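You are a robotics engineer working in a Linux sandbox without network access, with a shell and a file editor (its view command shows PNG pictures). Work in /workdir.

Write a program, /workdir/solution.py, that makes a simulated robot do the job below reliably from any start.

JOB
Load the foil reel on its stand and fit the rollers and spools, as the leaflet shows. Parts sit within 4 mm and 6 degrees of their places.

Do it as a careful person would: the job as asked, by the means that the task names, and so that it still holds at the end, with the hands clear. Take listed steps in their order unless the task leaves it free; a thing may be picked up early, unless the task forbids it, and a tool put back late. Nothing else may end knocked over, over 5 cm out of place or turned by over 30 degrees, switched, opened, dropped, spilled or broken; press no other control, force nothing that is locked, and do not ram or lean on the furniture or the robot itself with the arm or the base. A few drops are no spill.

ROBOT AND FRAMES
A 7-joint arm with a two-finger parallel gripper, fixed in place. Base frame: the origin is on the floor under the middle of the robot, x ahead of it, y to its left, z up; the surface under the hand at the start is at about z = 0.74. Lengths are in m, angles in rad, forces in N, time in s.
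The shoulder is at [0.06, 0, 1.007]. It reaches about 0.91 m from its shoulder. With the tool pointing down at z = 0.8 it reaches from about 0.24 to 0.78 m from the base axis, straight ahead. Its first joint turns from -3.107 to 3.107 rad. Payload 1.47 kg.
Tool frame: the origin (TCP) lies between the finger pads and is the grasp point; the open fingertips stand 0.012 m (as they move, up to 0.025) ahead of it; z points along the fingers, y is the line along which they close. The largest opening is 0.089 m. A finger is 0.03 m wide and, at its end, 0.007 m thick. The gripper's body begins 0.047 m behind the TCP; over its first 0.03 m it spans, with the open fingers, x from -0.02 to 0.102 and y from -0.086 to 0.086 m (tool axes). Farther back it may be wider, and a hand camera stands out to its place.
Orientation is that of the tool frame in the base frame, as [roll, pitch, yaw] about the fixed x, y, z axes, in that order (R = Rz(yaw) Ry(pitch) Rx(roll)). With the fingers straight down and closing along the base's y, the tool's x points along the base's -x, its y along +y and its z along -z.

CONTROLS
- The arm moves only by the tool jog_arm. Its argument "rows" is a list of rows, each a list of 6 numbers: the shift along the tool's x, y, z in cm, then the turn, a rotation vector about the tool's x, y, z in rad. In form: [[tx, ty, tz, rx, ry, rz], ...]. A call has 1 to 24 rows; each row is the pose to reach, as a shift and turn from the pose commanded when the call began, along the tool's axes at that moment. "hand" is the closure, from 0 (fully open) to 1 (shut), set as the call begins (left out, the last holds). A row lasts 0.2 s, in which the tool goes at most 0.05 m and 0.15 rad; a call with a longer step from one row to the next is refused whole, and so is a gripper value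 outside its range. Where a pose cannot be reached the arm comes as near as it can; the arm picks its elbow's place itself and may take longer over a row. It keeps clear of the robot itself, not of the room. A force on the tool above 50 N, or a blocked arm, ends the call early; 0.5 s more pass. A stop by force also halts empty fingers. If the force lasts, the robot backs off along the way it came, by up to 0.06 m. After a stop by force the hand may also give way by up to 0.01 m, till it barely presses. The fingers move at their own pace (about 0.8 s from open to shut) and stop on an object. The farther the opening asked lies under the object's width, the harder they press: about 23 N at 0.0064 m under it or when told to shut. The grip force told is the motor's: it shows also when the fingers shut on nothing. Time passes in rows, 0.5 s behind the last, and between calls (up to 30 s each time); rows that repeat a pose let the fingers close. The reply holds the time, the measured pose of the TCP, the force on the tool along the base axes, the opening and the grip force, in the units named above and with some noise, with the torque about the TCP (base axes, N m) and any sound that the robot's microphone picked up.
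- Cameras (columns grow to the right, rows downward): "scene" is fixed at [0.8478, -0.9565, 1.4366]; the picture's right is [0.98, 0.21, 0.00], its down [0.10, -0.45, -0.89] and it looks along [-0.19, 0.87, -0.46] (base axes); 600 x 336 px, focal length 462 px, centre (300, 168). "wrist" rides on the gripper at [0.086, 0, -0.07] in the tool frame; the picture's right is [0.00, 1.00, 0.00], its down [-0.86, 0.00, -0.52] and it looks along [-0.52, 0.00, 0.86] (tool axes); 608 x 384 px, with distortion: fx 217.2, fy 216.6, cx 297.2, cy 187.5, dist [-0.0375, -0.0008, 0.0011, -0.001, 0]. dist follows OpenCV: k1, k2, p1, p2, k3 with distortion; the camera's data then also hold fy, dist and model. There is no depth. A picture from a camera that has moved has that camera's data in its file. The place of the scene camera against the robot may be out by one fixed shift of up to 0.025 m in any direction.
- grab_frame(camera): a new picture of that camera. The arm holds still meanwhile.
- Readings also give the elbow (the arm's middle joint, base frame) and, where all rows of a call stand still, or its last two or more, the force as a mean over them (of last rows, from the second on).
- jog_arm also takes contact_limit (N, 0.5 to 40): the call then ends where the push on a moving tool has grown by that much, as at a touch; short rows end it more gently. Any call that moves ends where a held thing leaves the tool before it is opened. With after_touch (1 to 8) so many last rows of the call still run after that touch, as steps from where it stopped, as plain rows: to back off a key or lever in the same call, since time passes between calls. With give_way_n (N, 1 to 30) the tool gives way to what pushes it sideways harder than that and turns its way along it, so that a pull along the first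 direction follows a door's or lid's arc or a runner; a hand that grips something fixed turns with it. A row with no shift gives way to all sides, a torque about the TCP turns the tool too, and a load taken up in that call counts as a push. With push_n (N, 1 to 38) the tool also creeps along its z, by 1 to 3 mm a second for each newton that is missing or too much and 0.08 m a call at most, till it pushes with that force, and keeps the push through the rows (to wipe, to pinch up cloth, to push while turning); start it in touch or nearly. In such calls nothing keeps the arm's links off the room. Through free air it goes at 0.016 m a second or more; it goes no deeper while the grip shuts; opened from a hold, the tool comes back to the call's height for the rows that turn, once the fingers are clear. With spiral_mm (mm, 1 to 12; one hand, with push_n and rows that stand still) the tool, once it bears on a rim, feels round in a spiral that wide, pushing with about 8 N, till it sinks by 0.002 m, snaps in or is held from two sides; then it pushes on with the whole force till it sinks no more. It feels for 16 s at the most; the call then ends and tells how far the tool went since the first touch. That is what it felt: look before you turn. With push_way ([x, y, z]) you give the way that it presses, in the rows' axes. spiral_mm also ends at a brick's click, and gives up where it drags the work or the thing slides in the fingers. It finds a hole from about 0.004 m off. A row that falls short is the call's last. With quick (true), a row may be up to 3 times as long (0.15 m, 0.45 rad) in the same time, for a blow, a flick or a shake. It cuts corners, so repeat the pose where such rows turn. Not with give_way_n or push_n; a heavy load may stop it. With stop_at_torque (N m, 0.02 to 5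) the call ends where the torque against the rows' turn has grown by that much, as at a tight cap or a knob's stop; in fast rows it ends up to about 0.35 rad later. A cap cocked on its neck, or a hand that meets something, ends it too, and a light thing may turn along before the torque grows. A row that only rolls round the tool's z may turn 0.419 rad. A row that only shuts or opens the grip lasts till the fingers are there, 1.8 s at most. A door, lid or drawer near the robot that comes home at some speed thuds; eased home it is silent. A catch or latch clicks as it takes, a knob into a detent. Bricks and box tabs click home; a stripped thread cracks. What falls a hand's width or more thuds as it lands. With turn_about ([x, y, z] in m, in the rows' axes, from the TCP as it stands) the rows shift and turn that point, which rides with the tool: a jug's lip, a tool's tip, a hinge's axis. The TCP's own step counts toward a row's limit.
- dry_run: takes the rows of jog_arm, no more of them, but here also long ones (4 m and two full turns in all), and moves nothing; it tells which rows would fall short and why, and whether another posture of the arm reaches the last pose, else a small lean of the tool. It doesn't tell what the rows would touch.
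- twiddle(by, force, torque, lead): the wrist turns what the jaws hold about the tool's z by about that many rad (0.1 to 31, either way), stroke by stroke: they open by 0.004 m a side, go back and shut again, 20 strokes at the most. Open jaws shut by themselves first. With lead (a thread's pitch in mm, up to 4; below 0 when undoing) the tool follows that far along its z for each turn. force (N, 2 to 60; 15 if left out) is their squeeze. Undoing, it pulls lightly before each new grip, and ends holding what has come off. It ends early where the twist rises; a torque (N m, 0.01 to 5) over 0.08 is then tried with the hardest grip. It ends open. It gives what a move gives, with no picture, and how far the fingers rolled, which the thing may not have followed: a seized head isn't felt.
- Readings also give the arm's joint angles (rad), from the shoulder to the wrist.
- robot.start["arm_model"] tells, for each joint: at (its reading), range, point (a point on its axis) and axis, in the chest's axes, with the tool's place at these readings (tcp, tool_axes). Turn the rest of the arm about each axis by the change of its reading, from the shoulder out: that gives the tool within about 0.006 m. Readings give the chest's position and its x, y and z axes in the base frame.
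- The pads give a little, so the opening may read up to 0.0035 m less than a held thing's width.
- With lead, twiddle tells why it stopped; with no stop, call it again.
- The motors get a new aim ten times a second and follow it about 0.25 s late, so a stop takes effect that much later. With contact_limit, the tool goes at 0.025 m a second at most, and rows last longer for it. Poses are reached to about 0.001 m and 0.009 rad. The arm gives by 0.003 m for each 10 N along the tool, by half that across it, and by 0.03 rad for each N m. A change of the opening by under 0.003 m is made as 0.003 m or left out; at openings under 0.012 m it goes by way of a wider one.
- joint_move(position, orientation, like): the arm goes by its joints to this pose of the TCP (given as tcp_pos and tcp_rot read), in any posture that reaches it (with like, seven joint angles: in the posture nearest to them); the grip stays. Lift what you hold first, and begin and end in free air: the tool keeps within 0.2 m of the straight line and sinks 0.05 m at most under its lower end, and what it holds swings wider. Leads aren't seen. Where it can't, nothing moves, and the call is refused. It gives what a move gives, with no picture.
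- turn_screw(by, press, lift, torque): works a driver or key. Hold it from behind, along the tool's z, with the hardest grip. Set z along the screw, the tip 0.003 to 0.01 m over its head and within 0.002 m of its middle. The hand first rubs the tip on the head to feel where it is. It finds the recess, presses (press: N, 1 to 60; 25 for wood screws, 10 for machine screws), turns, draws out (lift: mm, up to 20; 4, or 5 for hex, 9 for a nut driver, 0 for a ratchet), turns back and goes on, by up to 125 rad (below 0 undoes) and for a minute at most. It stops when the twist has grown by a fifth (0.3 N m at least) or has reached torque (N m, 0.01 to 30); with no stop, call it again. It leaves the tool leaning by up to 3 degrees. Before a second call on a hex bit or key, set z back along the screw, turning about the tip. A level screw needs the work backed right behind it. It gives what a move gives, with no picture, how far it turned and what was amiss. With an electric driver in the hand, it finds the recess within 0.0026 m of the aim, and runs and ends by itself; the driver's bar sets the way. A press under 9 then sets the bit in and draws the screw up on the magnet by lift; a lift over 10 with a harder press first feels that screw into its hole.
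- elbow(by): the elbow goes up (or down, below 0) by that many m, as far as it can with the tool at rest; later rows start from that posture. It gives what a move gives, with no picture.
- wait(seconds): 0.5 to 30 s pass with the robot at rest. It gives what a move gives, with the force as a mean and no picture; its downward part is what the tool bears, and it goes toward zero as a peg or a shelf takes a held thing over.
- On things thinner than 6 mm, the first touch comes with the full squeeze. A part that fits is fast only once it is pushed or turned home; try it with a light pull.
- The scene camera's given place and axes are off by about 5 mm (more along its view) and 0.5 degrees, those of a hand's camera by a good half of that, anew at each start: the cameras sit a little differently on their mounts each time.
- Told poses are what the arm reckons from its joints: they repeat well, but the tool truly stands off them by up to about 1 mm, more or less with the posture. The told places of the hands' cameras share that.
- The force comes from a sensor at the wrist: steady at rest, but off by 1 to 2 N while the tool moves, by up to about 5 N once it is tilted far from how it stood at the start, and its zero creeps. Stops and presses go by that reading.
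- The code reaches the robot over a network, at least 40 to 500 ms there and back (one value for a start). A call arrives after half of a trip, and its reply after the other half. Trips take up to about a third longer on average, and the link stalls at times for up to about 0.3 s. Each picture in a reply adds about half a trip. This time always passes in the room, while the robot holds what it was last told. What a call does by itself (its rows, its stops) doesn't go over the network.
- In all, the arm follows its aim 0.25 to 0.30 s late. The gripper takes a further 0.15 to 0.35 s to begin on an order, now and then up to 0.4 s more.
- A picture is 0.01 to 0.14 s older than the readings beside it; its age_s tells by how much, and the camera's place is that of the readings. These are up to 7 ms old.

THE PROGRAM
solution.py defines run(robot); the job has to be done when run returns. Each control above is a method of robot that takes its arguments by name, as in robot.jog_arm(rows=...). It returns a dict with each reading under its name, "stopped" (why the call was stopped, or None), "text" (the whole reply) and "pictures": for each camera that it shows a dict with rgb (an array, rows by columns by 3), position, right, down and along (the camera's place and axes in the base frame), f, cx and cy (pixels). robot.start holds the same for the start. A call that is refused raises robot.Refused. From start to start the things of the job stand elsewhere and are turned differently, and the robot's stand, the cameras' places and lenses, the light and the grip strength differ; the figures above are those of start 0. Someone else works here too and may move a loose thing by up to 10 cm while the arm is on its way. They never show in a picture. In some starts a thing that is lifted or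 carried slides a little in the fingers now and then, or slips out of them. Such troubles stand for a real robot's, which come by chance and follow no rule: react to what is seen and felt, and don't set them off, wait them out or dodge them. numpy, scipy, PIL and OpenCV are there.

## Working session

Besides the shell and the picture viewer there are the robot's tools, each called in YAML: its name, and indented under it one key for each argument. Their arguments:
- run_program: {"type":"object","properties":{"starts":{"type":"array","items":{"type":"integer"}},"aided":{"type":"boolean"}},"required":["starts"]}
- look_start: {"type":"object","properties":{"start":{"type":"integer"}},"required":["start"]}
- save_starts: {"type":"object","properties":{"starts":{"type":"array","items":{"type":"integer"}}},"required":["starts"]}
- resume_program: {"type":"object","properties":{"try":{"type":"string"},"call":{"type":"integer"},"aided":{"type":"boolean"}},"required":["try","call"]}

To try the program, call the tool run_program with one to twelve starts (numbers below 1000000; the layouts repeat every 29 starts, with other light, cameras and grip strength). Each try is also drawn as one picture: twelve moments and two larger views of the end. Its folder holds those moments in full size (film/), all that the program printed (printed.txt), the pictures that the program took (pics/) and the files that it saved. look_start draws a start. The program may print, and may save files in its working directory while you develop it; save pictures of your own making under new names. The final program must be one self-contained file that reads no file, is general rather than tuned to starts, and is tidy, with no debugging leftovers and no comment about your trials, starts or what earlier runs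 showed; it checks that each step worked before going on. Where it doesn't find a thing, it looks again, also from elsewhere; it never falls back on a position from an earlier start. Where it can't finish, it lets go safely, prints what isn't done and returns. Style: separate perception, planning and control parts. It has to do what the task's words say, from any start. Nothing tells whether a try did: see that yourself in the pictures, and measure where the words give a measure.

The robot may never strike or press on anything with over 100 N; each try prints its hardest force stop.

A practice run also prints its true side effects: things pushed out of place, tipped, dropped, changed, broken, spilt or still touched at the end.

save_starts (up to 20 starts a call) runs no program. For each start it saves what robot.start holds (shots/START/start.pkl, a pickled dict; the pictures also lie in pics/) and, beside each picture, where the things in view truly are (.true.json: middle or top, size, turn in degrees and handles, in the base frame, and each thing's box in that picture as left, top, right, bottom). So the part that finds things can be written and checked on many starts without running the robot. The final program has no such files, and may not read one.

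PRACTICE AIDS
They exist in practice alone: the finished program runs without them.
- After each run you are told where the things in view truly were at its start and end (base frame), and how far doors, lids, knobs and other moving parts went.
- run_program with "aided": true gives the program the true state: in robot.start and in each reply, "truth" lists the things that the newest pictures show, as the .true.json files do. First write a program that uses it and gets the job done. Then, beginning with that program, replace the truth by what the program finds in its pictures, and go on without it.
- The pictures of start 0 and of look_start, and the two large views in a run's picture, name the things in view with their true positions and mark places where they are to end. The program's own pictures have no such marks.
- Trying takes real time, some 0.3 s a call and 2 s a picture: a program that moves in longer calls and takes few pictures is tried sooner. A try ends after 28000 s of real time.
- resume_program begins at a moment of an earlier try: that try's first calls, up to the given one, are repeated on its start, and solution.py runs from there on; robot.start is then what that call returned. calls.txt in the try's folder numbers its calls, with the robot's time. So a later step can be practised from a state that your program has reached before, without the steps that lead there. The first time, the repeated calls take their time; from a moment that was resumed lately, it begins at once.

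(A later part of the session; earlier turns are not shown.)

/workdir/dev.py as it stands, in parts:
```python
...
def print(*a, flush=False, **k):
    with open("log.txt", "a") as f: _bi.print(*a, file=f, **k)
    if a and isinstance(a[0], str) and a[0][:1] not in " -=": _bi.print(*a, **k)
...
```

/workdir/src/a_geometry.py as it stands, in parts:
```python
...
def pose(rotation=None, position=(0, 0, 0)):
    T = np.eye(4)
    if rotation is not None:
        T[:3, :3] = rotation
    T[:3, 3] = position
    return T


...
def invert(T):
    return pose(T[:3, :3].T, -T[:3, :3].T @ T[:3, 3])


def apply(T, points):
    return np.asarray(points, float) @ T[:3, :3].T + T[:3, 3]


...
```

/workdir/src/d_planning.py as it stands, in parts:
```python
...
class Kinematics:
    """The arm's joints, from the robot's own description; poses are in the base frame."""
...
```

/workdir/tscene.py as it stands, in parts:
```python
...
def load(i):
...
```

```bash
cd /workdir; cat src/f_job.py; cat dev.py; cat show.py; cat tplan.py
```

```text
# =============================================================================
# The job
# =============================================================================

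class Job:
    """Finds the stand and the parts, fits them in their order and checks the result."""

    TRIES = 10
    STAND_MIDDLE = np.array([-20.0, 10.0, 30.0])

    def __init__(self, robot):
        self.robot, self.scene = robot, Scene()
        self.planner = Planner(Kinematics(robot.start), self.scene)
        self.hand = Hand(Arm(robot), self.scene, self.planner)

    # ----- finding things

    def stand_views(self):
        """Views that may show the stand: the one at the start, then from above where the scene camera suggests."""
        yield View(self.robot.start["pictures"]["wrist"], tool_pose(self.robot.start))
        for azimuth, dip in ((90, 80), (180, 60), (0, 60)):
            for _, board in guess_boards(View(self.robot.grab_frame(camera="scene")["pictures"]["scene"]))[:2]:
                self.scene.board = self.hand.board = board
                yield from self.hand.views_of((self.STAND_MIDDLE, azimuth, dip, 350), look=self.hand.arm.view)

    def survey(self):
        """Finds the board and the camera's mount, then the parts."""
        scene, hand = self.scene, self.hand
        for part in scene.parts:
            part.pose = part.cradle
        for view in self.stand_views():
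            if scene.find_board(view):
                hand.board = scene.board
                sights = [(self.STAND_MIDDLE, azimuth, dip, 220) for azimuth, dip in ((180, 42), (270, 82), (90, 50), (0, 45))]
                views = [view] + hand.views_of(*sights, look=hand.arm.view)
                if len(views) > 3 and scene.calibrate(views):
                    break
        else:
            hand.board = None
            raise Setback("the stand was not found")
        hand.board = scene.board
        views += hand.views_of(((290, 10, 0), 30, 70, 270), ((330, 10, 0), 200, 65, 270))
        for part in scene.parts:
            if part.cradle is not None:
                part.pose = scene.check(part, part.cradle, views, spreads_of(2, 2))
                part.lost_at = part.cradle[:3, 3] * [1, 1, 0]
        scene.seek_missing(views[::-1])
        for part in scene.parts:
            if part.pose is None:
                with contextlib.suppress(Setback):
                    self.find(part)

    def find(self, part):
        """Looks for a part round where it went missing, then all over the work, from more and more sides."""
        spots = [(x, 0, 0) for x in (330, -330, 0)]
        if part.lost_at is not None:
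            spots = [part.lost_at] + sorted(spots, key=lambda spot: np.linalg.norm(spot - part.lost_at))
        for sides in (((30, 70), (200, 65)), ((100, 50), (290, 65))):
            for spot in spots:
                self.scene.update(self.hand.views_of(*[(spot, azimuth, dip, 280) for azimuth, dip in sides]))
                if part.pose is not None:
                    return
        raise Setback("it was not found")

    def locate(self, part):
        """Makes sure, from some way off, where the part and its neighbours lie now; gives the views taken."""
        for _ in range(3):
            if part.pose is None:
                self.find(part)
            views = next(filter(None, map(self.hand.views_of, self.planner.sights(part))), [])
            self.scene.update(views, but=part)
            if not any(self.scene.in_sight(part, part.pose, view) > 0.4 for view in views):
                return []
            expected = part.pose
            part.pose = self.scene.check(part, expected, views, spreads_of((4, 4, 0.4), (0.5, 2, 6)))
            if part.pose is not None:
                return views
            part.lose(expected)
            self.scene.seek_missing(views)
        raise Setback("it is not where it seemed to be")

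    def confirm(self, part):
        """Sees where a part has come to rest after it was let go at its seat."""
        expected = part.pose
        part.pose = self.scene.check(part, expected, [self.hand.look()], spreads_of(2, 2))
        for azimuth, dip in ((150, 55), (60, 55)):
            if not part.seated:
                part.pose = expected
                views = self.hand.views_of((expected[:3, 3], azimuth, dip, 170))
                part.pose = self.scene.check(part, expected, views, spreads_of(3, 3))
        if part.pose is None:
            part.lose(expected)

    def inspect(self):
        """Measures every part on the stand anew, and leaves the hand well above it."""
        views = self.hand.views_of(*[(self.STAND_MIDDLE + (0, 0, 25), azimuth, dip, 240)
                                     for azimuth, dip in ((150, 50), (40, 50), (90, 75))])
        for part in self.scene.parts:
            if any(self.scene.in_sight(part, part.seat, view) > 0.3 for view in views):
                part.pose = self.scene.check(part, part.pose, views, spreads_of(3, 3))
                if part.pose is None:
                    part.lose(part.seat)

    # ----- fitting the parts

    def attempt(self, part):
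        """Takes the part to its seat or, where no grasp allows that, to a place from which one does."""
        views = self.locate(part)
        if part.seated:
            return
        engaged, straight = part.engaged, self.planner.plan(part)
        plan = straight or self.planner.relocation(part)
        if plan is None:
            part.lose(part.pose)
            raise Setback("no grasp reaches it")
        grasp, take, leave = plan
        self.hand.pick(part, grasp, take, views)
        if not (straight and engaged):
            self.hand.lift(take.carry)
        if straight:
            self.hand.seat(leave, engaged)
            self.confirm(part)
        else:
            self.hand.put_down(leave, leave.tool @ grasp.hold)

    def fit(self, part):
        for _ in range(self.TRIES):
            if part.seated:
                return
            try:
                self.attempt(part)
            except Setback as trouble:
                print(f"{part.kind.name}: {trouble}.")
                self.hand.empty()
        if not part.seated:
            raise Setback(f"the {part.kind.name} could not be fitted")

    def run(self):
        try:
            self.survey()
            for _ in range(3):
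                for part in self.scene.parts:
                    self.fit(part)
                self.inspect()
                if all(part.seated for part in self.scene.parts):
                    break
        except Setback as trouble:
            print(f"Stopped: {trouble}.")
            if self.hand.board is not None:
                self.hand.views_of((self.STAND_MIDDLE, 90, 75, 300), look=self.hand.arm.pause)
        missing = [part.kind.name for part in self.scene.parts if not part.seated]
        print("Not done: " + ", ".join(missing) + "." if missing else "All parts are in their places.")


def run(robot):
    Job(robot).run()


# ---- development hooks (not part of the final program)
import pickle as _pk, time as _tm
np.set_printoptions(precision=2, suppress=True, linewidth=200)
_N = [0]
import builtins as _bi
def print(*a, flush=False, **k):
    with open("log.txt", "a") as f: _bi.print(*a, file=f, **k)
    if a and isinstance(a[0], str) and a[0][:1] not in " -=": _bi.print(*a, **k)
def _six(T): return np.r_[T[:3, 3], np.degrees(turn_vector(T))]
def note(what, **kw):
    print("   ", what, *(f"{k}={_six(v) if getattr(v,'shape',0)==(4,4) else np.round(v,2) if isinstance(v,(float,np.ndarray)) else v}" for k, v in kw.items()), flush=True)
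def _wrap(cls, name, after):
    old = getattr(cls, name)
    def new(self, *a, **k):
        t = _tm.process_time(); r = old(self, *a, **k); after(self, r, _tm.process_time() - t, *a, **k); return r
    setattr(cls, name, new)
def _view(self, opening=None):
    picture = self.robot.grab_frame(camera="wrist")["pictures"]["wrist"]
    _N[0] += 1; op = self.opening if opening is None else opening
    _pk.dump((picture, self.tool, op), open(f"v{_N[0]:03d}.pkl", "wb")); print(f"  view {_N[0]} t={self.reading['time']:.0f}")
    return View(picture, self.tool, op)
Arm.view = _view
def _stop(self, r, t, *a, **k):
    if self.reading["stopped"]: print("    STOP", self.reading["stopped"][:70], self.reading["ft_force"])
_wrap(Arm, "jog", _stop)
def _sw(self, r, t, goal, joints):
    _stop(self, r, t)
    if np.abs(self.joints - joints).max() > 0.1 or np.abs(self.tool - goal).max() > 2.5: print("    swing", joints, self.joints, _six(invert(goal) @ self.tool))
_wrap(Arm, "swing", _sw)
_wrap(Arm, "set_opening", lambda s, r, t, o: print(f"    opening {o:.1f} -> {s.opening:.1f} F={s.reading['grasp_force']}"))
_wrap(Scene, "calibrate", lambda s, r, t, v: (note("calibrate", agree=r, mount=s.mount, board=s.board, white=s.white), _pk.dump((s.board, s.mount, s.white), open("cal.pkl", "wb"))))
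_wrap(Scene, "register", lambda s, r, t, *a: note("register", d=invert(r.tool) @ invert(s.board) @ r.told_tool))
def _p(T): return None if T is None else np.r_[T[:3, 3], T[:3, 2]]
_wrap(Scene, "check", lambda s, r, t, part, g, *a: note("check " + part.kind.name, at=_p(r), d=None if r is None else r[:3, 3] - g[:3, 3], agree=_A[0]))
_wrap(Scene, "search", lambda s, r, t, part, *a: note("search " + part.kind.name, at=_p(r), t=t))
_wrap(Scene, "fit_held", lambda s, r, t, part, hold, v: note("held", d=None if r is None else np.r_[r[:3, 3] - hold[:3, 3], np.degrees(np.cross(hold[:3, 2], r[:3, 2]))], agree=_A[0], t=t))
_A = [0.0]; _fp = fit_part
def fit_part(*a, **k):
    r = _fp(*a, **k); _A[0] = r[1]; return r
def _plan(s, r, t, part, *a):
    if a: return
    print(f"== {part.kind.name} {t:.1f}s", "NONE" if r is None else f"G{r[0].cost:.1f} {_p(r[0].hold)} take z{r[1].tool[:3,2]} x{r[1].tool[:3,0]} c{r[1].cost:.1f} leave z{r[2].tool[:3,2]} x{r[2].tool[:3,0]} c{r[2].cost:.1f}", flush=True)
_wrap(Planner, "plan", _plan); _wrap(Planner, "relocation", _plan)
_wrap(Hand, "pick", lambda s, r, t, *a: note("gripped", opening=s.arm.opening, force=np.array(s.arm.reading["ft_force"]), q=s.arm.joints))
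_wrap(Planner, "route", lambda s, r, t, a, b, load, room: (r is None or t > 2) and note("route", found=r is not None, floor=load.floor, t=t))
_wrap(Job, "confirm", lambda s, r, t, p: note("confirm", errors=None if p.pose is None else np.array(p.errors(p.pose)), seated=p.seated))
_wrap(Job, "inspect", lambda s, r, t: [note("final " + p.kind.name, errors=None if p.pose is None else np.array(p.errors(p.pose))) for p in s.scene.parts])

class _Count:
    def __init__(self, robot, n=0): self._r, self.n, self.start, self.Refused = robot, n, robot.start, robot.Refused
    def __getattr__(self, name):
        f = getattr(self._r, name)
        def call(**k):
            self.n += 1; return f(**k)
        return call
def _dump(job):
    s = job.scene
    _pk.dump(dict(board=s.board, mount=s.mount, white=s.white, now=job.hand.board, kin=job.planner.kinematics.__dict__, n=job.robot.n, views=_N[0],
                  parts=[{k: v for k, v in p.__dict__.items() if k != "kind"} for p in s.parts]), open(f"state{job.robot.n:03d}.pkl", "wb"))
def _restore(robot, path):
    d = _pk.load(open(path, "rb")); old = Kinematics.__init__
    Kinematics.__init__ = lambda self, start: self.__dict__.update(d["kin"])
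    job = Job(_Count(robot, d["n"])); Kinematics.__init__ = old; s = job.scene
    s.board, s.mount, s.white, job.hand.board, _N[0] = d["board"], d["mount"], d["white"], d["now"], d["views"]
    for p, q in zip(s.parts, d["parts"]): p.__dict__.update({k: q[k] for k in q if k in ("pose", "lost_at")})
    _pk.dump((s.board, s.mount, s.white), open("cal.pkl", "wb"))
    job.survey = lambda: None
    return job
_fit = Job.attempt
_T = {}
class _Abort(Exception): pass
def _fit2(self, part):
    _T.setdefault(id(part), self.hand.arm.reading['time'])
    if self.hand.arm.reading['time'] - _T[id(part)] > 450: raise _Abort
    print(f"-- call {self.robot.n} t={self.hand.arm.reading['time']:.0f}: {part.kind.name}", flush=True); _dump(self); return _fit(self, part)
Job.attempt = _fit2
def _job(robot):
    if robot.start["time"] > 1: return _restore(robot, open("/workdir/resume.txt").read().strip())
    return Job(_Count(robot))
def run(robot):
    try: _job(robot).run()
    except _Abort: print("DEV ABORT")
# show.py run out scale cols view[:x0,y0,x1,y1]...  draws the model over saved views
from tscene import *
def loadv(run,n,sc):
    pic,tool,op=pickle.load(open(f'{run}/v{n:03d}.pkl','rb')); v=View(pic,tool,op); v.rgb=pic['rgb']; return v
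def scene_of(run):
    sc=Scene(); sc.board,sc.mount,sc.white=pickle.load(open(f'{run}/cal.pkl','rb'))
    for p in sc.parts: p.pose=p.cradle
    return sc
def draw(v,solids,hiders,box_=(0,0,608,384),sc=1,margin=1.5):
    x0,y0,x1,y1=box_
    im=cv2.resize((255*(v.rgb[y0:y1,x0:x1,::-1]/255.)**.8).astype(np.uint8),None,fx=sc,fy=sc,interpolation=cv2.INTER_CUBIC)
    if solids:
        P,T=v.outline(solids,hiders,margin)
        for u in v.project(P): cv2.circle(im,(int((u[0]-x0+.5)*sc),int((u[1]-y0+.5)*sc)),0 if sc<3 else 1,(0,255,0),-1)
    return im
def sheet(ims,cols,out='v/a.png'):
    h=max(i.shape[0] for i in ims); w=max(i.shape[1] for i in ims)
    ims=[np.pad(i,((0,h-i.shape[0]),(0,w-i.shape[1]),(0,0))) for i in ims]
    while len(ims)%cols: ims.append(np.zeros_like(ims[0]))
    cv2.imwrite(out,np.vstack([np.hstack(ims[k:k+cols]) for k in range(0,len(ims),cols)]))
def state(path):
    d=pickle.load(open(path,'rb')); sc=Scene(); sc.board,sc.mount,sc.white=d['board'],d['mount'],d['white']
    for p,q in zip(sc.parts,d['parts']): p.pose,p.lost_at=q['pose'],q['lost_at']
    K=Kinematics.__new__(Kinematics); K.__dict__.update(d['kin']); return sc,Planner(K,sc)
def note(*a,**k): pass
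def _p(T): return None if T is None else np.r_[T[:3, 3], T[:3, 2]]
np.set_printoptions(precision=2,suppress=True,linewidth=200)
if __name__=='__main__':
    run=sys.argv[1]; sc=scene_of(run); ims=[]
    for n in sys.argv[3:]:
        v=loadv(run,int(n),sc); sc.register(v); ims.append(draw(v,STAND+HOLDERS+[p.solid() for p in sc.parts if p.pose is not None],sc.solids()))
    sheet(ims,int(sys.argv[2]))
from tscene import *
def desc(m): 
    z=m.tool[:3,2]; x=m.tool[:3,0]
    return f"z{z.round(2).tolist()} x{x.round(1).tolist()} q{m.joints[[1,3,4,5,6]].round(1).tolist()} c{m.cost:.1f} g{m.gape:.0f}"
V='-v' in sys.argv
for i in map(int,[a for a in sys.argv[1:] if a!='-v']):
    st,ts,th=load(i); sc=Scene(); sc.board=ts.board; sc.parts=ts.parts
    P=Planner(Kinematics(st),sc); s=f'layout {i}:'; t0=time.time()
    here=Move(invert(sc.board)@tool_pose(st),np.array(st['joint angles']))
    def go(m,cloud,room,name,top=(0,0,0)):
        global here,s
        if m is None: s+=f' [{name} NOPOSE]'; return
        t=time.time(); r=P.route(here,m,Load(cloud,top),room)
        if time.time()-t>1.5: s+=f' [{name} {time.time()-t:.0f}s]'
        if r is None: s+=f' [{name} NOROUTE]'
        elif V: print('    route',name,round(np.linalg.norm(r[0].tool[:3,3]-here.tool[:3,3])),len(r[1]),round(np.linalg.norm(r[2].tool[:3,3]-m.tool[:3,3])))
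        here=m
    def off(m,d):
        T=(d if np.ndim(d)==2 else shift(d))@m.tool; return Move(T,P.kinematics.track(P.in_base([T]),[m.joints])[0][0])
    room=P.room()
    for tg,az,el,d in [((-20,10,30),180,45,220),((-20,10,30),270,80,220),((-20,10,30),0,50,220),((-20,10,30),90,50,230),((290,10,0),30,70,270),((330,10,0),200,65,270)]:
        w=np.array([np.cos(rad(el))*np.cos(rad(az)),np.cos(rad(el))*np.sin(rad(az)),-np.sin(rad(el))])
        m=P.lookout(np.array(tg,float),w,d,here.joints,hand_cloud(89),room)
        if V and m: m.gape=0; print('  look',desc(m),(m.tool@P.kinematics.camera)[:3,2].round(2),m.tool[:3,3].round())
        go(m,hand_cloud(89),room,'look')
    for p in sc.parts:
        if p.pose is None: p.pose=p.seat; continue
        for rep in range(2):
            t=time.time(); r=P.plan(p); rel=r is None; n=p.kind.name[-6:]
            if rel: r=P.relocation(p)
            if V or rel: print(' ',i,n,'RELOC' if rel else '',f'{time.time()-t:.1f}s', 'NONE' if r is None else f'G{r[0].cost:.1f} {r[0].hold[:3,3].round().tolist()}{r[0].hold[:3,2].round(1).tolist()} | {desc(r[1])} | {desc(r[2])}',flush=True)
            if r is None: s+=f' {n}:NONE'; break
            g,a,b=r; s+=f' {n[-3:]}:{g.cost+a.cost+b.cost:.1f}'
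            go(off(a,-P.STAND_OFF*a.tool[:3,2]),hand_cloud(a.gape),P.room(),n+' to')
            here=off(a,a.carry[-1]); go(off(b,b.carry[-1]),np.vstack([hand_cloud(g.width),apply(g.hold,p.kind.cloud)]),P.room(p),n+' carry',g.top)
            here=off(b,-P.STAND_OFF*b.tool[:3,2]); p.pose=b.tool@g.hold
            if not rel: break
    print(s,f'{time.time()-t0:.0f}s',flush=True)
```

```bash
cd /workdir; cat src/c_perception.py
```

```text
# =============================================================================
# Perception
# =============================================================================

GAMMA = 1.7
BOARD_TINT = np.array([0.07, -0.25, 4.85])

# Tints are (log red/green, log blue/green, log green) less those of the board: (usual value, spread).
TINTS = {"board": ((0, 0, 0), (0.08, 0.08, 0.6)), "stand": ((-0.44, 0.29, -0.5), (0.13, 0.13, 0.9)),
         CORK: ((0.33, -0.42, -0.5), (0.08, 0.16, 0.7)), CONE: ((0.95, 0.0, -0.8), (0.25, 0.3, 1.2)),
         REEL: ((0.24, -0.62, -0.75), (0.045, 0.08, 0.6)), COLLAR: ((0.2, -1.15, -0.5), (0.15, 0.35, 1.0)),
         PIN: ((0.14, -1.1, -0.1), (0.12, 0.35, 0.5)), ROLLER: ((-0.09, 0.2, -1.1), (0.13, 0.12, 0.45)),
         SPOOL: ((-0.04, 0.12, 0.2), (0.07, 0.05, 0.35))}
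SHEEN = {REEL: np.array([0.1, -0.27, 0])}  # how far the tint of a glossy face deepens or pales with the angle of view


def misfit(tints, name):
    """How far the tints lie from the named one, as a sum of squares in units of its spreads."""
    usual, spread = TINTS[name]
    off = (tints - usual) / spread
    if name in SHEEN:
        sheen = SHEEN[name] / spread
        off = off - np.clip(off @ sheen / (sheen @ sheen), -1, 1)[..., None] * sheen
    return np.sum(off ** 2, -1)


class View:
    """A picture with its camera; for the wrist camera also the hand that shows in it."""

    def __init__(self, picture, tool=None, opening=MAX_OPENING):
        rgb = picture["rgb"].astype(np.float32)
        self.light = cv2.GaussianBlur((rgb / 255) ** GAMMA, (0, 0), 0.6)
        self.tint = np.log(cv2.GaussianBlur(rgb, (0, 0), 0.8) + 2) @ np.float32([[1, 0, 0], [-1, -1, 1], [0, 1, 0]])
        self.size = np.array(rgb.shape[1::-1])
        left, _, right = np.linalg.svd(np.column_stack([picture["right"], picture["down"], picture["along"]]))
        self.told = pose(left @ right, 1000 * np.array(picture["position"]))
        self.focal = np.array([picture["f"], picture.get("fy", picture["f"])])
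        self.centre = np.array([picture["cx"], picture["cy"]]) - 0.5
        self.lens = np.array(picture.get("dist", np.zeros(5)), float)
        self.told_tool = tool
        self.hand = [] if tool is None else finger_solids(opening) + [HOUSING]
        self.camera, self.tool, self.board = self.told, tool, np.eye(4)

    def place(self, board, mount):
        """Takes the board to stand at this pose, and the camera to sit off its told place by mount."""
        self.board = board
        self.camera = invert(board) @ self.told @ mount
        self.tool = None if self.told_tool is None else invert(board) @ self.told_tool

    @property
    def eye(self):
        return self.camera[:3, 3]

    def project(self, points):
        local = (points - self.eye) @ self.camera[:3, :3]
        x, y = (local[..., k] / np.maximum(local[..., 2], 0.5) for k in (0, 1))
        k1, k2, p1, p2, k3 = self.lens
        r2 = np.minimum(x * x + y * y, 6)
        gain = 1 + r2 * (k1 + r2 * (k2 + r2 * k3))
        xy = np.clip(x * y, -3, 3)
        bent = np.stack([x * gain + 2 * p1 * xy + p2 * (r2 + 2 * np.minimum(x * x, 6)),
                         y * gain + 2 * p2 * xy + p1 * (r2 + 2 * np.minimum(y * y, 6))], -1)
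        return np.clip(bent * self.focal + self.centre, -3000, 3000)

    def inside(self, pixels, margin=4):
        return np.all((pixels > margin) & (pixels < self.size - 1 - margin), -1)

    def ground(self, pixels, height):
        """Where the pixels' rays meet the level plane at that height."""
        flat = cv2.undistortPoints(((np.reshape(pixels, (-1, 1, 2)) - self.centre) / self.focal), np.eye(3), self.lens)
        rays = np.column_stack([flat[:, 0], np.ones(len(flat))]) @ self.camera[:3, :3].T
        return self.eye + rays * (height - self.eye[2]) / np.minimum(rays[:, 2:], -1e-3)

    def shows(self, points, hiders, hand_margin=1.5):
        """Which of the points lie in the picture with neither a hider nor the hand in front."""
        clear = self.inside(self.project(points))
        if not clear.any():
            return clear
        middle = points[clear].mean(0)
        span, way = np.linalg.norm(points[clear] - middle, axis=1).max(), middle - self.eye
        for solid in hiders:
            nearest = self.eye + way * np.clip((solid.middle - self.eye) @ way / (way @ way), 0, 1)
            if np.linalg.norm(solid.middle - nearest) < solid.reach + span:
                clear[clear] = ~solid.hides(self.eye, points[clear])
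        for solid in self.hand:
            back = invert(self.tool)
            clear[clear] = ~solid.hides(apply(back, self.eye), apply(back, points[clear]), -hand_margin)
        return clear

    def outline(self, solids, hiders, hand_margin=1.5):
        """Points and tangents on the visible edges of the solids, a few pixels apart."""
        pieces = [solid.edges(self.eye, max(np.linalg.norm(solid.middle - self.eye) / 90, solid.reach / 40))
                  for solid in solids]
        points, tangents = (np.vstack(column) for column in zip(*pieces))
        clear = np.abs(np.sum(tangents * unit(points - self.eye), 1)) < 0.97
        clear[clear] = self.shows(points[clear], hiders, hand_margin)
        return points[clear], tangents[clear]

    def scan(self, points, tangents, reach):
        """For each edge point: how far its image moves across the edge per mm of shift,
        and how steeply the picture changes at every half pixel across the edge, out to the reach."""
        pixels = self.project(points)
        slopes = np.stack([self.project(points + 0.01 * axis) - pixels for axis in np.eye(3)], -1) / 0.01
        along = unit(np.einsum("nij,nj->ni", slopes, tangents))
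        across = along[:, ::-1] * [1, -1]
        lines = (pixels[:, None] + np.arange(-reach - 1, reach + 1.01, 0.5)[:, None] * across[:, None]).astype(np.float32)
        profile = sum(cv2.remap(self.light, lines + side * along[:, None].astype(np.float32), None, cv2.INTER_CUBIC,
                                borderMode=cv2.BORDER_REPLICATE) for side in (-1, 0, 1)) / 3
        level = np.maximum(profile.mean(1, keepdims=True), 1e-3)
        rise = np.linalg.norm((profile[:, 2:] - profile[:, :-2]) * 255 / GAMMA * level ** (1 / GAMMA - 1), axis=2)
        return np.einsum("ni,nij->nj", across, slopes), rise

    def match(self, points, tangents, reach):
        """For each edge point: its slopes, by how many pixels the picture's edge lies off it, and how distinct that is."""
        if not len(points):
            return np.zeros((0, 3)), np.zeros(0), np.zeros(0)
        slopes, rise = self.scan(points, tangents, reach)
        steps = np.arange(-reach, reach + 0.01, 0.5)
        peaks = (rise[:, 1:-1] > rise[:, :-2]) & (rise[:, 1:-1] >= rise[:, 2:])
        appeal = peaks * np.minimum(rise[:, 1:-1], 25) * np.exp(-(steps / reach) ** 2)
        row, best = np.arange(len(points)), appeal.argmax(1)
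        before, top, after = (rise[row, best + k] for k in range(3))
        offsets = steps[best] + np.clip(0.25 * (before - after) / np.minimum(before - 2 * top + after, -1e-6), -1, 1)
        return slopes, offsets, np.clip((top - 2) / 8, 0, 1) * (appeal.max(1) > 0) * self.inside(self.project(points), 2)

    def best_shift(self, points, tangents, shifts, reach):
        """Of the shifts, the one that puts most of the edge points on edges in the picture."""
        if not len(points):
            return np.zeros(3)
        slopes, rise = self.scan(points, tangents, reach)
        ridge = np.clip(rise - ndimage.uniform_filter1d(rise, 13, axis=1), 0, 6)
        cells = np.clip(np.round(2 * (shifts @ slopes.T + reach) + 1), 0, rise.shape[1] - 1).astype(int)
        return shifts[ridge[np.arange(len(points)), cells].sum(1).argmax()]

    def agreement(self, points, tangents, slack=0.7):
        """The share of the edge points that the picture bears out."""
        _, offsets, distinct = self.match(points, tangents, max(2, round(2 * slack)))
        return float(np.sum(distinct * np.exp(-0.5 * (offsets / slack) ** 2)) / (len(points) + 3))

    def cover(self, solids, at=None, margin=0, window=np.s_[0:, 0:], whole=False):
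        """The pixels of the window that the solids cover; whole takes in the hollows of their outlines too."""
        mask = np.zeros(self.tint[window].shape[:2], np.uint8)
        for solid in solids:
            for hull in [np.vstack(solid.hulls)] if whole else solid.hulls:
                hull = hull if at is None else apply(at, hull)
                if np.all((hull - self.eye) @ self.camera[:3, 2] > 1):
                    corners = np.round(8 * (self.project(hull) - [window[1].start, window[0].start]))
                    cv2.fillConvexPoly(mask, cv2.convexHull(corners.astype(np.int32)), 1, shift=3)
        return cv2.dilate(mask, np.ones((2 * margin + 1,) * 2, np.uint8)) > 0

    def likeness(self, name, white=BOARD_TINT):
        """How much each pixel has the named tint, from 0 to 1."""
        return np.exp(-0.5 * misfit(self.tint - white, name)).astype(np.float32)


def twist_rows(points, slopes, pivot):
    """How the edges' images move when the points shift and turn along the pivot frame's axes."""
    return np.hstack([slopes @ pivot[:3, :3], np.cross(points - pivot[:3, 3], slopes) @ pivot[:3, :3]])


def robust_step(rows, offsets, weights, spreads, so_far, reach):
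    """The step that best explains the offsets, with outliers played down and the total held to its spreads."""
    step, firmness = np.zeros(len(spreads)), 1 / np.square(spreads)
    for _ in range(5):
        trust = weights / (1 + ((offsets - rows @ step) / max(0.45, reach / 4)) ** 2) ** 2
        step = np.linalg.solve(rows.T @ (trust[:, None] * rows) + np.diag(firmness),
                               rows.T @ (trust * offsets) - firmness * so_far)
    return step


def spreads_of(shifts, degrees):
    return np.maximum(np.r_[np.broadcast_to(shifts, 3), rad(np.broadcast_to(degrees, 3))], 1e-6)


def fit_part(views, kind, guess, pivot, spreads, hiders, reaches=(5, 3, 2, 1.5), hand_margin=1.5):
    """The pose near the guess at which the part's edges fit the views, and how well they then agree."""
    def outlines(at):
        solid = kind.solid(at)
        return [view.outline([solid], hiders + [solid], hand_margin) for view in views]

    moved, at = np.zeros(6), guess
    for reach in reaches:
        seen = outlines(at)
        matches = [view.match(*edges, reach) for view, edges in zip(views, seen)]
        slopes, offsets, distinct = (np.concatenate(column) for column in zip(*matches))
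        rows = twist_rows(np.vstack([points for points, _ in seen]), slopes, pivot @ shift(moved[:3]))
        moved += robust_step(rows, offsets, distinct, spreads, moved, reach)
        at = pivot @ nudge(moved) @ invert(pivot) @ guess
    seen = outlines(at)
    counts = [len(points) + 1e-3 for points, _ in seen]
    return at, float(np.average([view.agreement(*edges) for view, edges in zip(views, seen)], weights=counts))


def level_pivot(at):
    """A frame in the middle of a resting part with z up and x along the part."""
    return frame(at[:3, 3], Z, at[:3, 2])


def support_height(point):
    return PLATE_Z if STAND[0].distance(point * [1, 1, 0] + Z) < 0 else 0.0 if BOARD.distance(point * [1, 1, 0] - Z) < 0 else TABLE_Z


def board_template():
    """Points that tell the board's pose by their tints: (tint, points, weight)."""
    def grid(xs, ys, z):
        return np.array([(x, y, z) for x in xs for y in ys], float)

    rim = [grid((-150, 112), range(-100, 130, 30), 0), grid(range(-120, 90, 30), (-128, 150), 0)]
    cones = [apply(part.cradle, grid((-20, 0, 20), (-20, 0, 20), 0)) for part in job_parts() if part.kind is CONE]
    edges = [grid(range(-420, 440, 60), (-y, y), z) for y, z in ((160, 0), (195, TABLE_Z))]
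    return [("stand", np.vstack([grid(range(-120, 90, 25), range(-100, 130, 25), PLATE_Z),
                                 grid([-122], (60, 80, 100), 70), grid([-122], (65, 95), 105)]), 2.0),
            ("stand", np.vstack(rim), -1.0), (CONE, np.vstack(cones), 0.7),
            (ROLLER, grid(range(-370, -280, 20), (-54, -119), 11), 0.3),
            ("board", edges[0], 0.7), ("board", edges[1], -0.7)]


def guess_boards(view):
    """Likely poses of the board in the base frame, from the tints in one view: (score, pose), best first."""
    view.place(np.eye(4), np.eye(4))
    template = board_template()
    free = ~view.cover(view.hand, view.tool, 2)
    maps = {name: cv2.GaussianBlur(np.sqrt(view.likeness(name)) * free, (0, 0), 1.5) for name, _, _ in template}

    def best_of(places, middle, shifts, turns):
        poses = np.array([shift(middle + (dx, dy, 0)) @ turn(rad(yaw) * Z) @ places
                          for dx in shifts for dy in shifts for yaw in turns])
        scores = 0
        for name, points, weight in template:
            pixels = view.project(points @ poses[:, :3, :3].transpose(0, 2, 1) + poses[:, None, :3, 3])
            u, v = np.moveaxis(np.clip(np.round(pixels), 0, view.size - 1).astype(int), -1, 0)
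            scores = scores + weight * np.mean((maps[name][v, u] - 0.3) * view.inside(pixels, 0) * free[v, u], 1)
        return scores.max(), poses[scores.argmax()]

    count, _, stats, centres = cv2.connectedComponentsWithStats((maps["stand"] > 0.55).astype(np.uint8))
    guesses = []
    for blob in sorted(range(1, count), key=lambda k: -stats[k, cv2.CC_STAT_AREA])[:3]:
        middle = view.ground(centres[blob], BOARD_LEVEL + 30)[0] - 30 * Z
        score, board = best_of(np.eye(4), middle, range(-75, 76, 25), range(0, 360, 8))
        for size in (8, 3):
            score, board = best_of(pose(board[:3, :3]), board[:3, 3], size * np.arange(-3, 4), size / 5 * np.arange(-3, 4))
        guesses.append((score, board))
    return sorted(guesses, key=lambda guess: -guess[0])


class Scene:
    """What is known of the board, the camera's mount and the parts, and how views add to it."""

    SURE, PLAIN = 0.42, 0.7  # the agreement from which a fit is believed, and from which no other is sought

    def __init__(self):
        self.board, self.mount = np.eye(4), np.eye(4)
        self.white = BOARD_TINT
        self.parts = job_parts()
        self.refuted = []  # spots where a close look did not show what was expected

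    def solids(self, without=None):
        known = [part.solid() for part in self.parts if part.pose is not None and part is not without]
        return STAND + HOLDERS + CRADLES + known

    def align(self, views, board_spreads, mount_spreads, stages, held=(), astray=0):
        """Fits the stand's edges in the views: by the board's pose, the mount and an error of each view.

        Each stage gives the reach of the search for edges in pixels, and the spread of a view's error in mm;
        astray is how many mm the stand may at first show off its place.
        """
        moved = np.zeros((len(views) + 2, 6))
        board, mount = self.board, self.mount

        def outline(k):
            self.board, self.mount = board @ nudge(moved[0]), mount @ nudge(moved[1])
            camera = views[k].told @ self.mount
            views[k].place(camera @ nudge(-moved[k + 2]) @ invert(camera) @ self.board, self.mount)
            hiders = self.solids() + [kind.solid(views[k].tool @ hold) for kind, hold in held]
            return views[k].outline(STAND + HOLDERS + [BOARD_RIM], hiders)

        for k, view in enumerate(views if astray else ()):
            shifts = astray * np.array(list(itertools.product(*[np.linspace(-1, 1, count) for count in (29, 29, 5)])))
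            edges, axes = outline(k), view.camera[:3, :3]
            moved[k + 2, :3] = -view.best_shift(*edges, shifts * [1, 1, 0.6] @ axes.T, 2 * astray) @ axes
        for reach, slack in stages:
            blocks = []
            for k, view in enumerate(views):
                points, tangents = outline(k)
                slopes, offsets, distinct = view.match(points, tangents, reach)
                rows = np.zeros((len(points),) + moved.shape)
                rows[:, 0] = twist_rows(points, slopes, np.eye(4))
                rows[:, 1] = rows[:, k + 2] = -twist_rows(points, slopes, view.camera)
                doubt = np.where(points[:, 2] < -1, 0.2, 1)  # the board's rim is bevelled
                blocks.append((rows.reshape(len(points), moved.size), offsets, distinct * doubt))
            rows, offsets, weights = (np.concatenate(column) for column in zip(*blocks))
            spreads = np.concatenate([board_spreads, mount_spreads] + [spreads_of(slack, 0.1 + slack / 30)] * len(views))
            moved += robust_step(rows, offsets, weights, spreads, moved.ravel(), reach).reshape(-1, 6)
        return [view.agreement(*outline(k)) for k, view in enumerate(views)]

    def find_board(self, view):
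        """Finds the board in a view from above; tells whether the stand's edges bear it out."""
        stages = [(reach, 0) for reach in (9, 7, 5, 4, 3, 2, 2)]
        for _, self.board in guess_boards(view):
            if self.align([view], spreads_of(20, (0.3, 0.3, 3)), spreads_of(0, 0), stages)[0] > 0.5:
                return True
        return False

    def calibrate(self, views):
        """Finds the camera's mount, the board's pose and the board's tint; tells whether the views agree on them."""
        stages = [(4, 4), (4, 3), (3, 2), (3, 1), (2, 0.5), (2, 0.5), (1.5, 0.5)]
        for astray in (20, 10, 10, 14):
            agreements = self.align(views, spreads_of(10, (0.15, 0.15, 2)), spreads_of(4, 0.5), stages, astray=astray)
            if astray < 20 and min(agreements) > 0.6:
                break
        spots = np.array([(x, y, 0.1) for x in range(-420, 421, 20) for y in range(-160, 161, 20)])
        pixels = [np.round(view.project(spots[view.shows(spots, self.solids(), 6)])).astype(int) for view in views]
        self.white = np.median(np.vstack([view.tint[p[:, 1], p[:, 0]] for view, p in zip(views, pixels)]), 0)
        return np.mean(agreements) > 0.5

    def register(self, view, held=()):
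        """Settles where a new view was taken from, as far as the stand shows in it."""
        self.align([view], spreads_of(0, 0), spreads_of(0, 0), [(3, 0.5), (2, 0.5), (1.5, 0.5)], held)
        return view

    def in_sight(self, part, at, view):
        """The share of the part's edges, of those that it does not hide itself, that the view would show."""
        solid = part.kind.solid(at)
        points, _ = solid.edges(view.eye, 3)
        return view.shows(points[~solid.hides(view.eye, points)], self.solids(part)).mean()

    def tinted(self, part, at, views):
        """How much of the part's tint the views show where they should; a half where they cannot tell."""
        points, hiders = apply(at, part.kind.skin), self.solids(part) + [part.kind.solid(at)]
        matches = []
        for view in views:
            pixels = np.unique(np.round(view.project(points[view.shows(points, hiders)])).astype(int), axis=0)
            matches.extend(misfit(view.tint[pixels[:, 1], pixels[:, 0]] - self.white, part.kind) < 5)
        doubt = 60 if part.kind is REEL else 2
        return (np.sum(matches) + doubt / 2) / (len(matches) + doubt)

    def check(self, part, guess, views, spreads, least=SURE):
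        """The part's pose near the guess if the views bear it out, else None."""
        views = [view for view in views if self.in_sight(part, guess, view) > 0.3]
        if views:
            at, agreement = fit_part(views, part.kind, guess, level_pivot(guess), spreads, self.solids(part))
            if agreement > self.PLAIN - 0.08 or (agreement > least and self.tinted(part, at, views) > 0.15):
                return at
        return None

    def close_check(self, part, view, others):
        """The part's pose if the close view shows it about where it is thought to be, refined by the other views."""
        at = self.check(part, part.pose, [view], spreads_of((4, 4, 0.4), (0.5, 2, 6)))
        if at is None:
            self.refuted.append(part.pose[:3, 3])
            return None
        both = self.check(part, at, others + [view], spreads_of((2, 2, 1), 2)) if others else None
        return at if both is None else both

    def on_its_way(self, part, views):
        """The part's pose if the views show it anywhere on the run to its seat, else None."""
        found, most = None, self.PLAIN - 0.12
        for before in np.arange(0, part.run - 10, 5):
            guess = shift(-before * part.way) @ part.seat
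            seen = [view for view in views if self.in_sight(part, guess, view) > 0.3]
            if seen and self.tinted(part, guess, seen) > 0.25:
                at, agreement = fit_part(seen, part.kind, guess, level_pivot(guess), spreads_of(3, 4), self.solids(part))
                if agreement > most:
                    found, most = at, agreement
        return found

    def blobs(self, part, view):
        """Patches of the part's tint that no known thing accounts for, those of the likeliest size first."""
        mask = view.likeness(part.kind, self.white) > 0.2
        known = [solid for solid in self.solids(part) if solid.corners[:, 2].max() > PLATE_Z]
        if part.kind is REEL:  # it is tall enough to stand in front of most things, and only brass and cork look like it
            known = [other.solid() for other in self.parts if other.kind in (CORK, COLLAR) and other.pose is not None]
        mask &= ~view.cover(view.hand, view.tool, 3) & ~view.cover(known, margin=1)
        mask = cv2.morphologyEx(mask.astype(np.uint8), cv2.MORPH_OPEN, np.ones((2, 2), np.uint8))
        mask = cv2.morphologyEx(mask, cv2.MORPH_CLOSE, np.ones((5, 5), np.uint8))
        count, labels, stats, centres = cv2.connectedComponentsWithStats(mask)
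        found = []
        for k in range(1, count):
            spot = view.ground(centres[k], part.kind.radius)[0]
            usual = (1.4 * part.kind.tinted.reach * view.focal[0] / np.linalg.norm(spot - view.eye)) ** 2
            size = stats[k, cv2.CC_STAT_AREA] / usual
            if 0.07 < size < 6 and np.all(np.abs(spot[:2] - SEARCH_MIDDLE) < SEARCH_HALF):
                found.append((abs(np.log(size)), labels == k))
        return [blob for _, blob in sorted(found, key=lambda entry: entry[0])[:4]]

    def guesses(self, part, view, blob):
        """Ways in which the part could lie to make that patch, best first."""
        kind, found = part.kind, []
        rows, columns = np.nonzero(blob)
        hull = cv2.fillConvexPoly(blob.astype(np.uint8), cv2.convexHull(np.column_stack([columns, rows])), 1) > 0
        margin = int(np.sqrt(len(rows))) + 5
        window = np.s_[max(rows.min() - margin, 0):rows.max() + margin, max(columns.min() - margin, 0):columns.max() + margin]
        middle = view.ground([columns.mean(), rows.mean()], kind.radius)[0]
        hiders = [solid for solid in self.solids(part) if solid.corners[:, 2].max() > kind.radius
                  and np.linalg.norm(solid.middle - view.eye) < np.linalg.norm(middle - view.eye)]
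        open_to_view = (blob | ~(view.cover(view.hand, view.tool, 3) | view.cover(hiders, margin=1)))[window]
        patch = hull[window] & open_to_view
        centre = np.argwhere(patch).mean(0)[::-1] + [window[1].start, window[0].start]
        for at, resting in kind.attitudes:
            at, aim = at.copy(), centre
            height, offset = -apply(at, kind.cloud)[:, 2].min(), at[:3, :3] @ kind.tinted.middle
            floor = support_height(view.ground(aim, height + offset[2])[0] - offset)
            for _ in range(2):
                at[:3, 3] = view.ground(aim, floor + height + offset[2])[0] - offset
                cover = view.cover([kind.tinted], at, window=window, whole=True) & open_to_view
                if cover.any():
                    aim = aim + centre - np.argwhere(cover).mean(0)[::-1] - [window[1].start, window[0].start]
            solid = kind.solid(at)
            points, tangents = solid.edges(view.eye, max(1.5, kind.radius / 8))
            clear = ~solid.hides(view.eye, points)
            found.append((np.count_nonzero(cover & patch) / np.count_nonzero(cover | patch) + 0.04 * resting
                          + view.agreement(points[clear], tangents[clear], 1.5), at))
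        return [at for _, at in sorted(found, key=lambda guess: -guess[0])]

    def bedding(self, part, at):
        """How far the part stands off what is round it, or (below zero) cuts into it."""
        points = apply(at, part.kind.cloud)
        solids = [solid for solid in self.solids(part) if solid not in CRADLES] + [BOARD, TABLE]
        return min(np.min(solid.distance(points)) for solid in solids
                   if np.linalg.norm(solid.middle - at[:3, 3]) < solid.reach + part.kind.body.reach + 30)

    def search(self, part, views):
        """The part's pose, wherever it shows in the views; None if it does not."""
        best, most = None, self.SURE + (0.18 if part.kind is REEL else 0.05)  # crinkled foil shows edges everywhere
        hiders = self.solids(part) + [BOARD]
        reaches = (12, 9, 6, 4, 3, 2, 1.5) if part.kind.body.reach > 50 else (6, 4, 3, 2, 1.5)
        for view in views:
            for blob in self.blobs(part, view):
                for guess in self.guesses(part, view, blob)[:6]:
                    ray = frame(guess[:3, 3], guess[:3, 3] - view.eye)
                    at, agreement = fit_part([view], part.kind, guess, ray, spreads_of((8, 8, 3), 10), hiders, reaches)
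                    if agreement < self.SURE - 0.15:
                        continue
                    seen = [other for other in views if other is view or self.in_sight(part, at, other) > 0.4]
                    at, agreement = fit_part(seen, part.kind, at, level_pivot(at), spreads_of(4, 10), hiders, reaches)
                    merit = agreement + 0.03 * len(seen) - 0.02 * max(abs(self.bedding(part, at)) - 4, 0)
                    merit -= 0.15 * sum(np.linalg.norm(at[:3, 3] - spot) < 15 for spot in self.refuted)
                    if merit > most and self.tinted(part, at, [view]) > (0.45 if part.kind is REEL else 0.3):
                        best, most = at, merit
                    if most > self.PLAIN:
                        return best
        return best

    def update(self, views, but=None):
        """Notes which loose parts the views miss in their places, and seeks the missing ones."""
        for part in (part for part in self.parts if part is not but and not part.seated):
            good = [view for view in views if part.pose is not None and self.in_sight(part, part.pose, view) > 0.7
                    and np.linalg.norm(view.eye - part.pose[:3, 3]) < 200 + 3 * part.kind.body.reach]
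            if good and self.check(part, part.pose, good, spreads_of(3, 3), 0.3) is None:
                part.lose(part.pose)
        self.seek_missing(views)

    def seek_missing(self, views):
        for part in self.parts:
            if part.pose is None and part.lost_at is not None and np.linalg.norm((part.lost_at - part.seat[:3, 3])[:2]) < part.run + 20:
                part.pose = self.on_its_way(part, views)
            if part.pose is None:
                part.pose = self.search(part, views)

    def fit_held(self, part, hold, view):
        """The part's pose in the hand, near the supposed one; None if the view does not bear it out.

        One view tells little about a small part's distance, so that is kept as supposed unless the part has plainly slid.
        """
        guess, closing, reel = view.tool @ hold, view.tool[:3, 1], part.kind is REEL
        along = np.clip(apply(invert(hold), [0, 0, 10])[2], -part.kind.half_length, part.kind.half_length)
        grip = apply(view.tool, [0, 0, 15]) if reel else apply(guess, along * Z)
        across = np.cross(closing, guess[:3, 3] - view.eye)
        pivot = frame(grip, np.cross(across, closing), across)

        def fit(depth, slide=(0, 0, 0), lean=(0, 0, 0)):
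            start = pivot @ shift(slide) @ turn(rad(lean)) @ invert(pivot) @ guess
            spreads = spreads_of((3, 1, depth), 4) if reel else spreads_of((3, 0.4, depth), (1, 4, 1))
            return fit_part([view], part.kind, start, pivot, spreads, self.solids(part), (6, 4, 3, 2, 1.5), 0)

        def best_of(slides, leans):
            return max((fit(3, slide, lean) for slide, lean in itertools.product(slides, leans)), key=lambda fit: fit[1])

        if reel:
            at, agreement = best_of([0 * X], itertools.product((-3, 0, 3), (-3, 0, 3), (0,)))
            if agreement < self.SURE + 0.15:
                at, agreement = best_of([0 * X, 6 * Z], itertools.product((-8, -3, 3, 8), range(-12, 13, 4), (-6, 0, 6)))
            note("fit_held", loose=agreement)
            return invert(view.tool) @ at if agreement > self.SURE + 0.05 else None
        (kept, firm), (at, agreement) = fit(0.1), fit(3)
        if agreement < self.SURE + 0.12:
            at, agreement = best_of(itertools.product((-12, -6, 0, 6, 12), (0,), (-6, 0, 6)), np.outer(range(-24, 25, 12), Y))
        slide = np.abs(apply(invert(pivot) @ at @ invert(guess), grip))
        note("fit_held", firm=firm, loose=agreement, slide=apply(invert(pivot) @ at @ invert(guess), grip))
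        if slide[0] < 2.5 and slide[2] < 4.5 and firm > max(self.SURE, agreement - 0.15):
            at = kept
        return invert(view.tool) @ at if agreement > self.SURE else None
```

```bash
cd /workdir; cat tscene.py; export OMP_NUM_THREADS=1 OPENBLAS_NUM_THREADS=1; cat > t5.py <<'E'
from show import *
for i in range(29):
    st,ts,th=load(i); K=Kinematics(st); sh=apply(invert(ts.board),K.shoulder)
    s=f'{i} sh{sh.round()}'
    for p in ts.parts:
        if p.pose is None: s+=f' {p.kind.name[-5:]}:unseen'; continue
        if p.cradle is not None and np.linalg.norm(p.pose[:3,3]-p.cradle[:3,3])<3: continue
        s+=f' | {p.kind.name[-5:]} {p.pose[:3,3].round().astype(int)} z{p.pose[:3,2].round(2)} d{np.linalg.norm(p.pose[:3,3]-sh):.0f}'
    print(s)
E
python t5.py
```

```text
import sys,pickle,json,time,os
for f in ('a_geometry','b_models','c_perception','d_planning'):
    if os.path.exists(f'src/{f}.py'): exec(compile(open(f'src/{f}.py').read(),f'src/{f}.py','exec'))
def things(i):
    th=[]
    for c in ('scene','wrist'):
        for t in json.load(open(f'shots/{i}/pics/000_{c}.true.json'))['things']:
            if not any(u['name']==t['name'] and u['centre']==t['centre'] for u in th): th.append(t)
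    return th
def true_board(th):
    b=[t for t in th if 'cork' in t['name']][0]
    R=turn(rad(b['yaw']-90)*Z)
    return shift(1000*np.array(b['centre']))@R@shift(186.2,101.8,-30)
class TS: pass
def load(i):
    th=things(i); st=pickle.load(open(f'shots/{i}/start.pkl','rb'))
    sc=TS(); sc.board=true_board(th); sc.parts=job_parts(); Bi=invert(sc.board)
    for p in sc.parts: p.pose=p.cradle
    sp=[p for p in sc.parts if p.kind is SPOOL]
    for t in th:
        c=1000*np.array(t['centre']); y=rad(t['yaw']+90); d=np.array([np.cos(y),np.sin(y),0])
        if 'spool' in t['name'] and sp: sp.pop(0).pose=Bi@frame(c,Z if t['tilt']<45 or t['tilt']>135 else d,Z)
        if 'pin' in t['name']:
            tl=rad(t['tilt']); sc.parts[5].pose=Bi@frame(c,d*np.sin(tl)-Z*np.cos(tl),Z)
    return st,sc,th
0 sh[-228. -507.  255.] | k pin [216  57   9] z[ 0.95 -0.33 -0.  ] d759 | spool [422 -62  15] z[0. 0. 1.] d823 | spool [363  11  15] z[0. 0. 1.] d822
1 sh[ -78. -607.  255.] | k pin [184   5   9] z[ 0.89 -0.45 -0.  ] d710 | spool [331 122  15] z[0. 0. 1.] d870 | spool [164  71  15] z[0. 0. 1.] d760
2 sh[-228. -457.  255.] | k pin [213 -47   9] z[ 0.34 -0.94 -0.  ] d651 | spool [368  17  15] z[0. 0. 1.] d799 | spool [369 111  15] z[0. 0. 1.] d858
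3 sh[ -28. -458.  255.] | k pin [399  97   9] z[ 0.82  0.57 -0.  ] d742 | spool [179 -21  15] z[0. 0. 1.] d540 | spool [203 -93  15] z[0. 0. 1.] d495
4 sh[-178. -458.  255.] | k pin [312  52   9] z[ 0.33  0.95 -0.  ] d749 | spool [481 -32   0] z[0.99 0.1  0.  ] d825 | spool [393   2  15] z[0. 0. 1.] d772
5 sh[ -78. -608.  255.] | k pin [ 414 -101    9] z[-0.75  0.66 -0.  ] d748 | spool [239  12  15] z[0. 0. 1.] d736 | spool [372 109  15] z[0. 0. 1.] d879
6 sh[-128. -508.  255.] | k pin [459  93  -5] z[-0.09 -0.98 -0.16] d879 | spool [305  31  15] z[0. 0. 1.] d731 | spool [368 150  15] z[0. 0. 1.] d858
7 sh[-128. -558.  255.] | k pin [162  45   9] z[ 0.05 -1.   -0.  ] d712 | spool [308  21  15] z[0. 0. 1.] d763 | spool [303 133  15] z[0. 0. 1.] d849
8 sh[-128. -558.  255.] | k pin [223  30   9] z[ 0.16  0.99 -0.  ] d727 | spool [426   3  15] z[0. 0. 1.] d824 | spool [187 -58  15] z[0. 0. 1.] d638
9 sh[-128. -457.  255.] | k pin [473  27  -5] z[-0.14  0.98 -0.16] d814 | spool [202  87  15] z[0. 0. 1.] d680 | spool [185  35  15] z[0. 0. 1.] d630
10 sh[ -78. -607.  255.] | k pin [439  -1   5] z[-0.64  0.69  0.34] d835 | spool [215 -95  15] z[0. 0. 1.] d637 | spool [210  62  15] z[0. 0. 1.] d767
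11 sh[-128. -507.  255.] | k pin [250 148   9] z[ 0.69 -0.72 -0.  ] d796 | spool [374  95  15] z[0. 0. 1.] d820 | spool [ 429 -106   15] z[0. 0. 1.] d728
12 sh[-127. -558.  255.] | k pin [454  93  -3] z[-0.09 -1.   -0.  ] d910 | spool [182  56  15] z[0. 0. 1.] d728 | spool [179 149  15] z[0. 0. 1.] d807
13 sh[-128. -507.  255.] | k pin [194 -65   9] z[ 0.44  0.9  -0.  ] d600 | spool [454  78   0] z[1.   0.02 0.  ] d864 | spool [215  35  15] z[0. 0. 1.] d686
14 sh[-128. -507.  255.] | k pin [223 144   9] z[-0.54 -0.84 -0.  ] d780 | spool [461 -46   0] z[1.   0.02 0.  ] d791 | spool [197 -82  15] z[0. 0. 1.] d587
15 sh[-128. -558.  255.] | k pin [339  66   9] z[ 0.34 -0.94 -0.  ] d817 | spool [213 -62  15] z[0. 0. 1.] d647 | spool [160  21  15] z[0. 0. 1.] d689
16 sh[-178. -508.  255.] | k pin [174  70   9] z[-0.45 -0.89 -0.  ] d720 | spool [262 115  15] z[0. 0. 1.] d799 | spool [280   3  15] z[0. 0. 1.] d727
17 sh[ -77. -508.  255.] | k pin [300   0   9] z[-0.5   0.87 -0.  ] d679 | spool [300  83  15] z[0. 0. 1.] d741 | spool [413  35  15] z[0. 0. 1.] d770
18 sh[ -78. -457.  255.] | k pin [249 152   9] z[-0.29  0.96 -0.  ] d734 | spool [181  82  15] z[0. 0. 1.] d645 | spool [454 130   3] z[0. 0. 1.] d832
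19 sh[ -78. -558.  255.] | k pin [213  -6   9] z[ 0.66 -0.75 -0.  ] d671 | spool [384  95  15] z[0. 0. 1.] d835 | spool [157 -55  15] z[0. 0. 1.] d605
20 sh[ -77. -508.  255.] | k pin [196  11   9] z[-0.95 -0.31 -0.  ] d636 | spool [476  -6   0] z[ 1.   -0.05  0.  ] d789 | spool [213  57  15] z[0. 0. 1.] d679
21 sh[-178. -608.  255.] | k pin [292  44   9] z[ 0.97  0.24 -0.  ] d840 | spool [159 -38  15] z[0. 0. 1.] d704 | spool [215 -25  15] z[0. 0. 1.] d743
22 sh[ -77. -508.  255.] k pin:unseen | spool [191 138  15] z[0. 0. 1.] d739 | spool [433 -75  15] z[0. 0. 1.] d711
23 sh[-228. -457.  255.] | k pin [151  63   9] z[ 0.1  -0.99 -0.  ] d689 | spool [437  59  15] z[0. 0. 1.] d875 | spool [458  13   3] z[0. 0. 1.] d869
24 sh[-178. -557.  255.] | k pin [161 -25   9] z[ 0.87 -0.5  -0.  ] d677 | spool [471  24   0] z[0.99 0.1  0.  ] d908 | spool [152 126  15] z[0. 0. 1.] d795
25 sh[-128. -457.  255.] | k pin [370  90   9] z[-0.96 -0.28 -0.  ] d780 | spool [454  98   3] z[0. 0. 1.] d843 | spool [305 133  15] z[0. 0. 1.] d770
26 sh[-127. -458.  255.] | k pin [423  36   9] z[ 0.64  0.77 -0.  ] d779 | spool [215  36  15] z[0. 0. 1.] d647 | spool [431 -16  15] z[0. 0. 1.] d751
27 sh[ -78. -457.  255.] | k pin [462 -95  -5] z[ 0.17  0.97 -0.16] d700 | spool [169 -53  15] z[0. 0. 1.] d531 | spool [278  -1  15] z[0. 0. 1.] d626
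28 sh[ -78. -558.  255.] | k pin [448  88   2] z[ 0.7  -0.55 -0.45] d871 | spool [282 146  15] z[0. 0. 1.] d826 | spool [283  49  15] z[0. 0. 1.] d745
```

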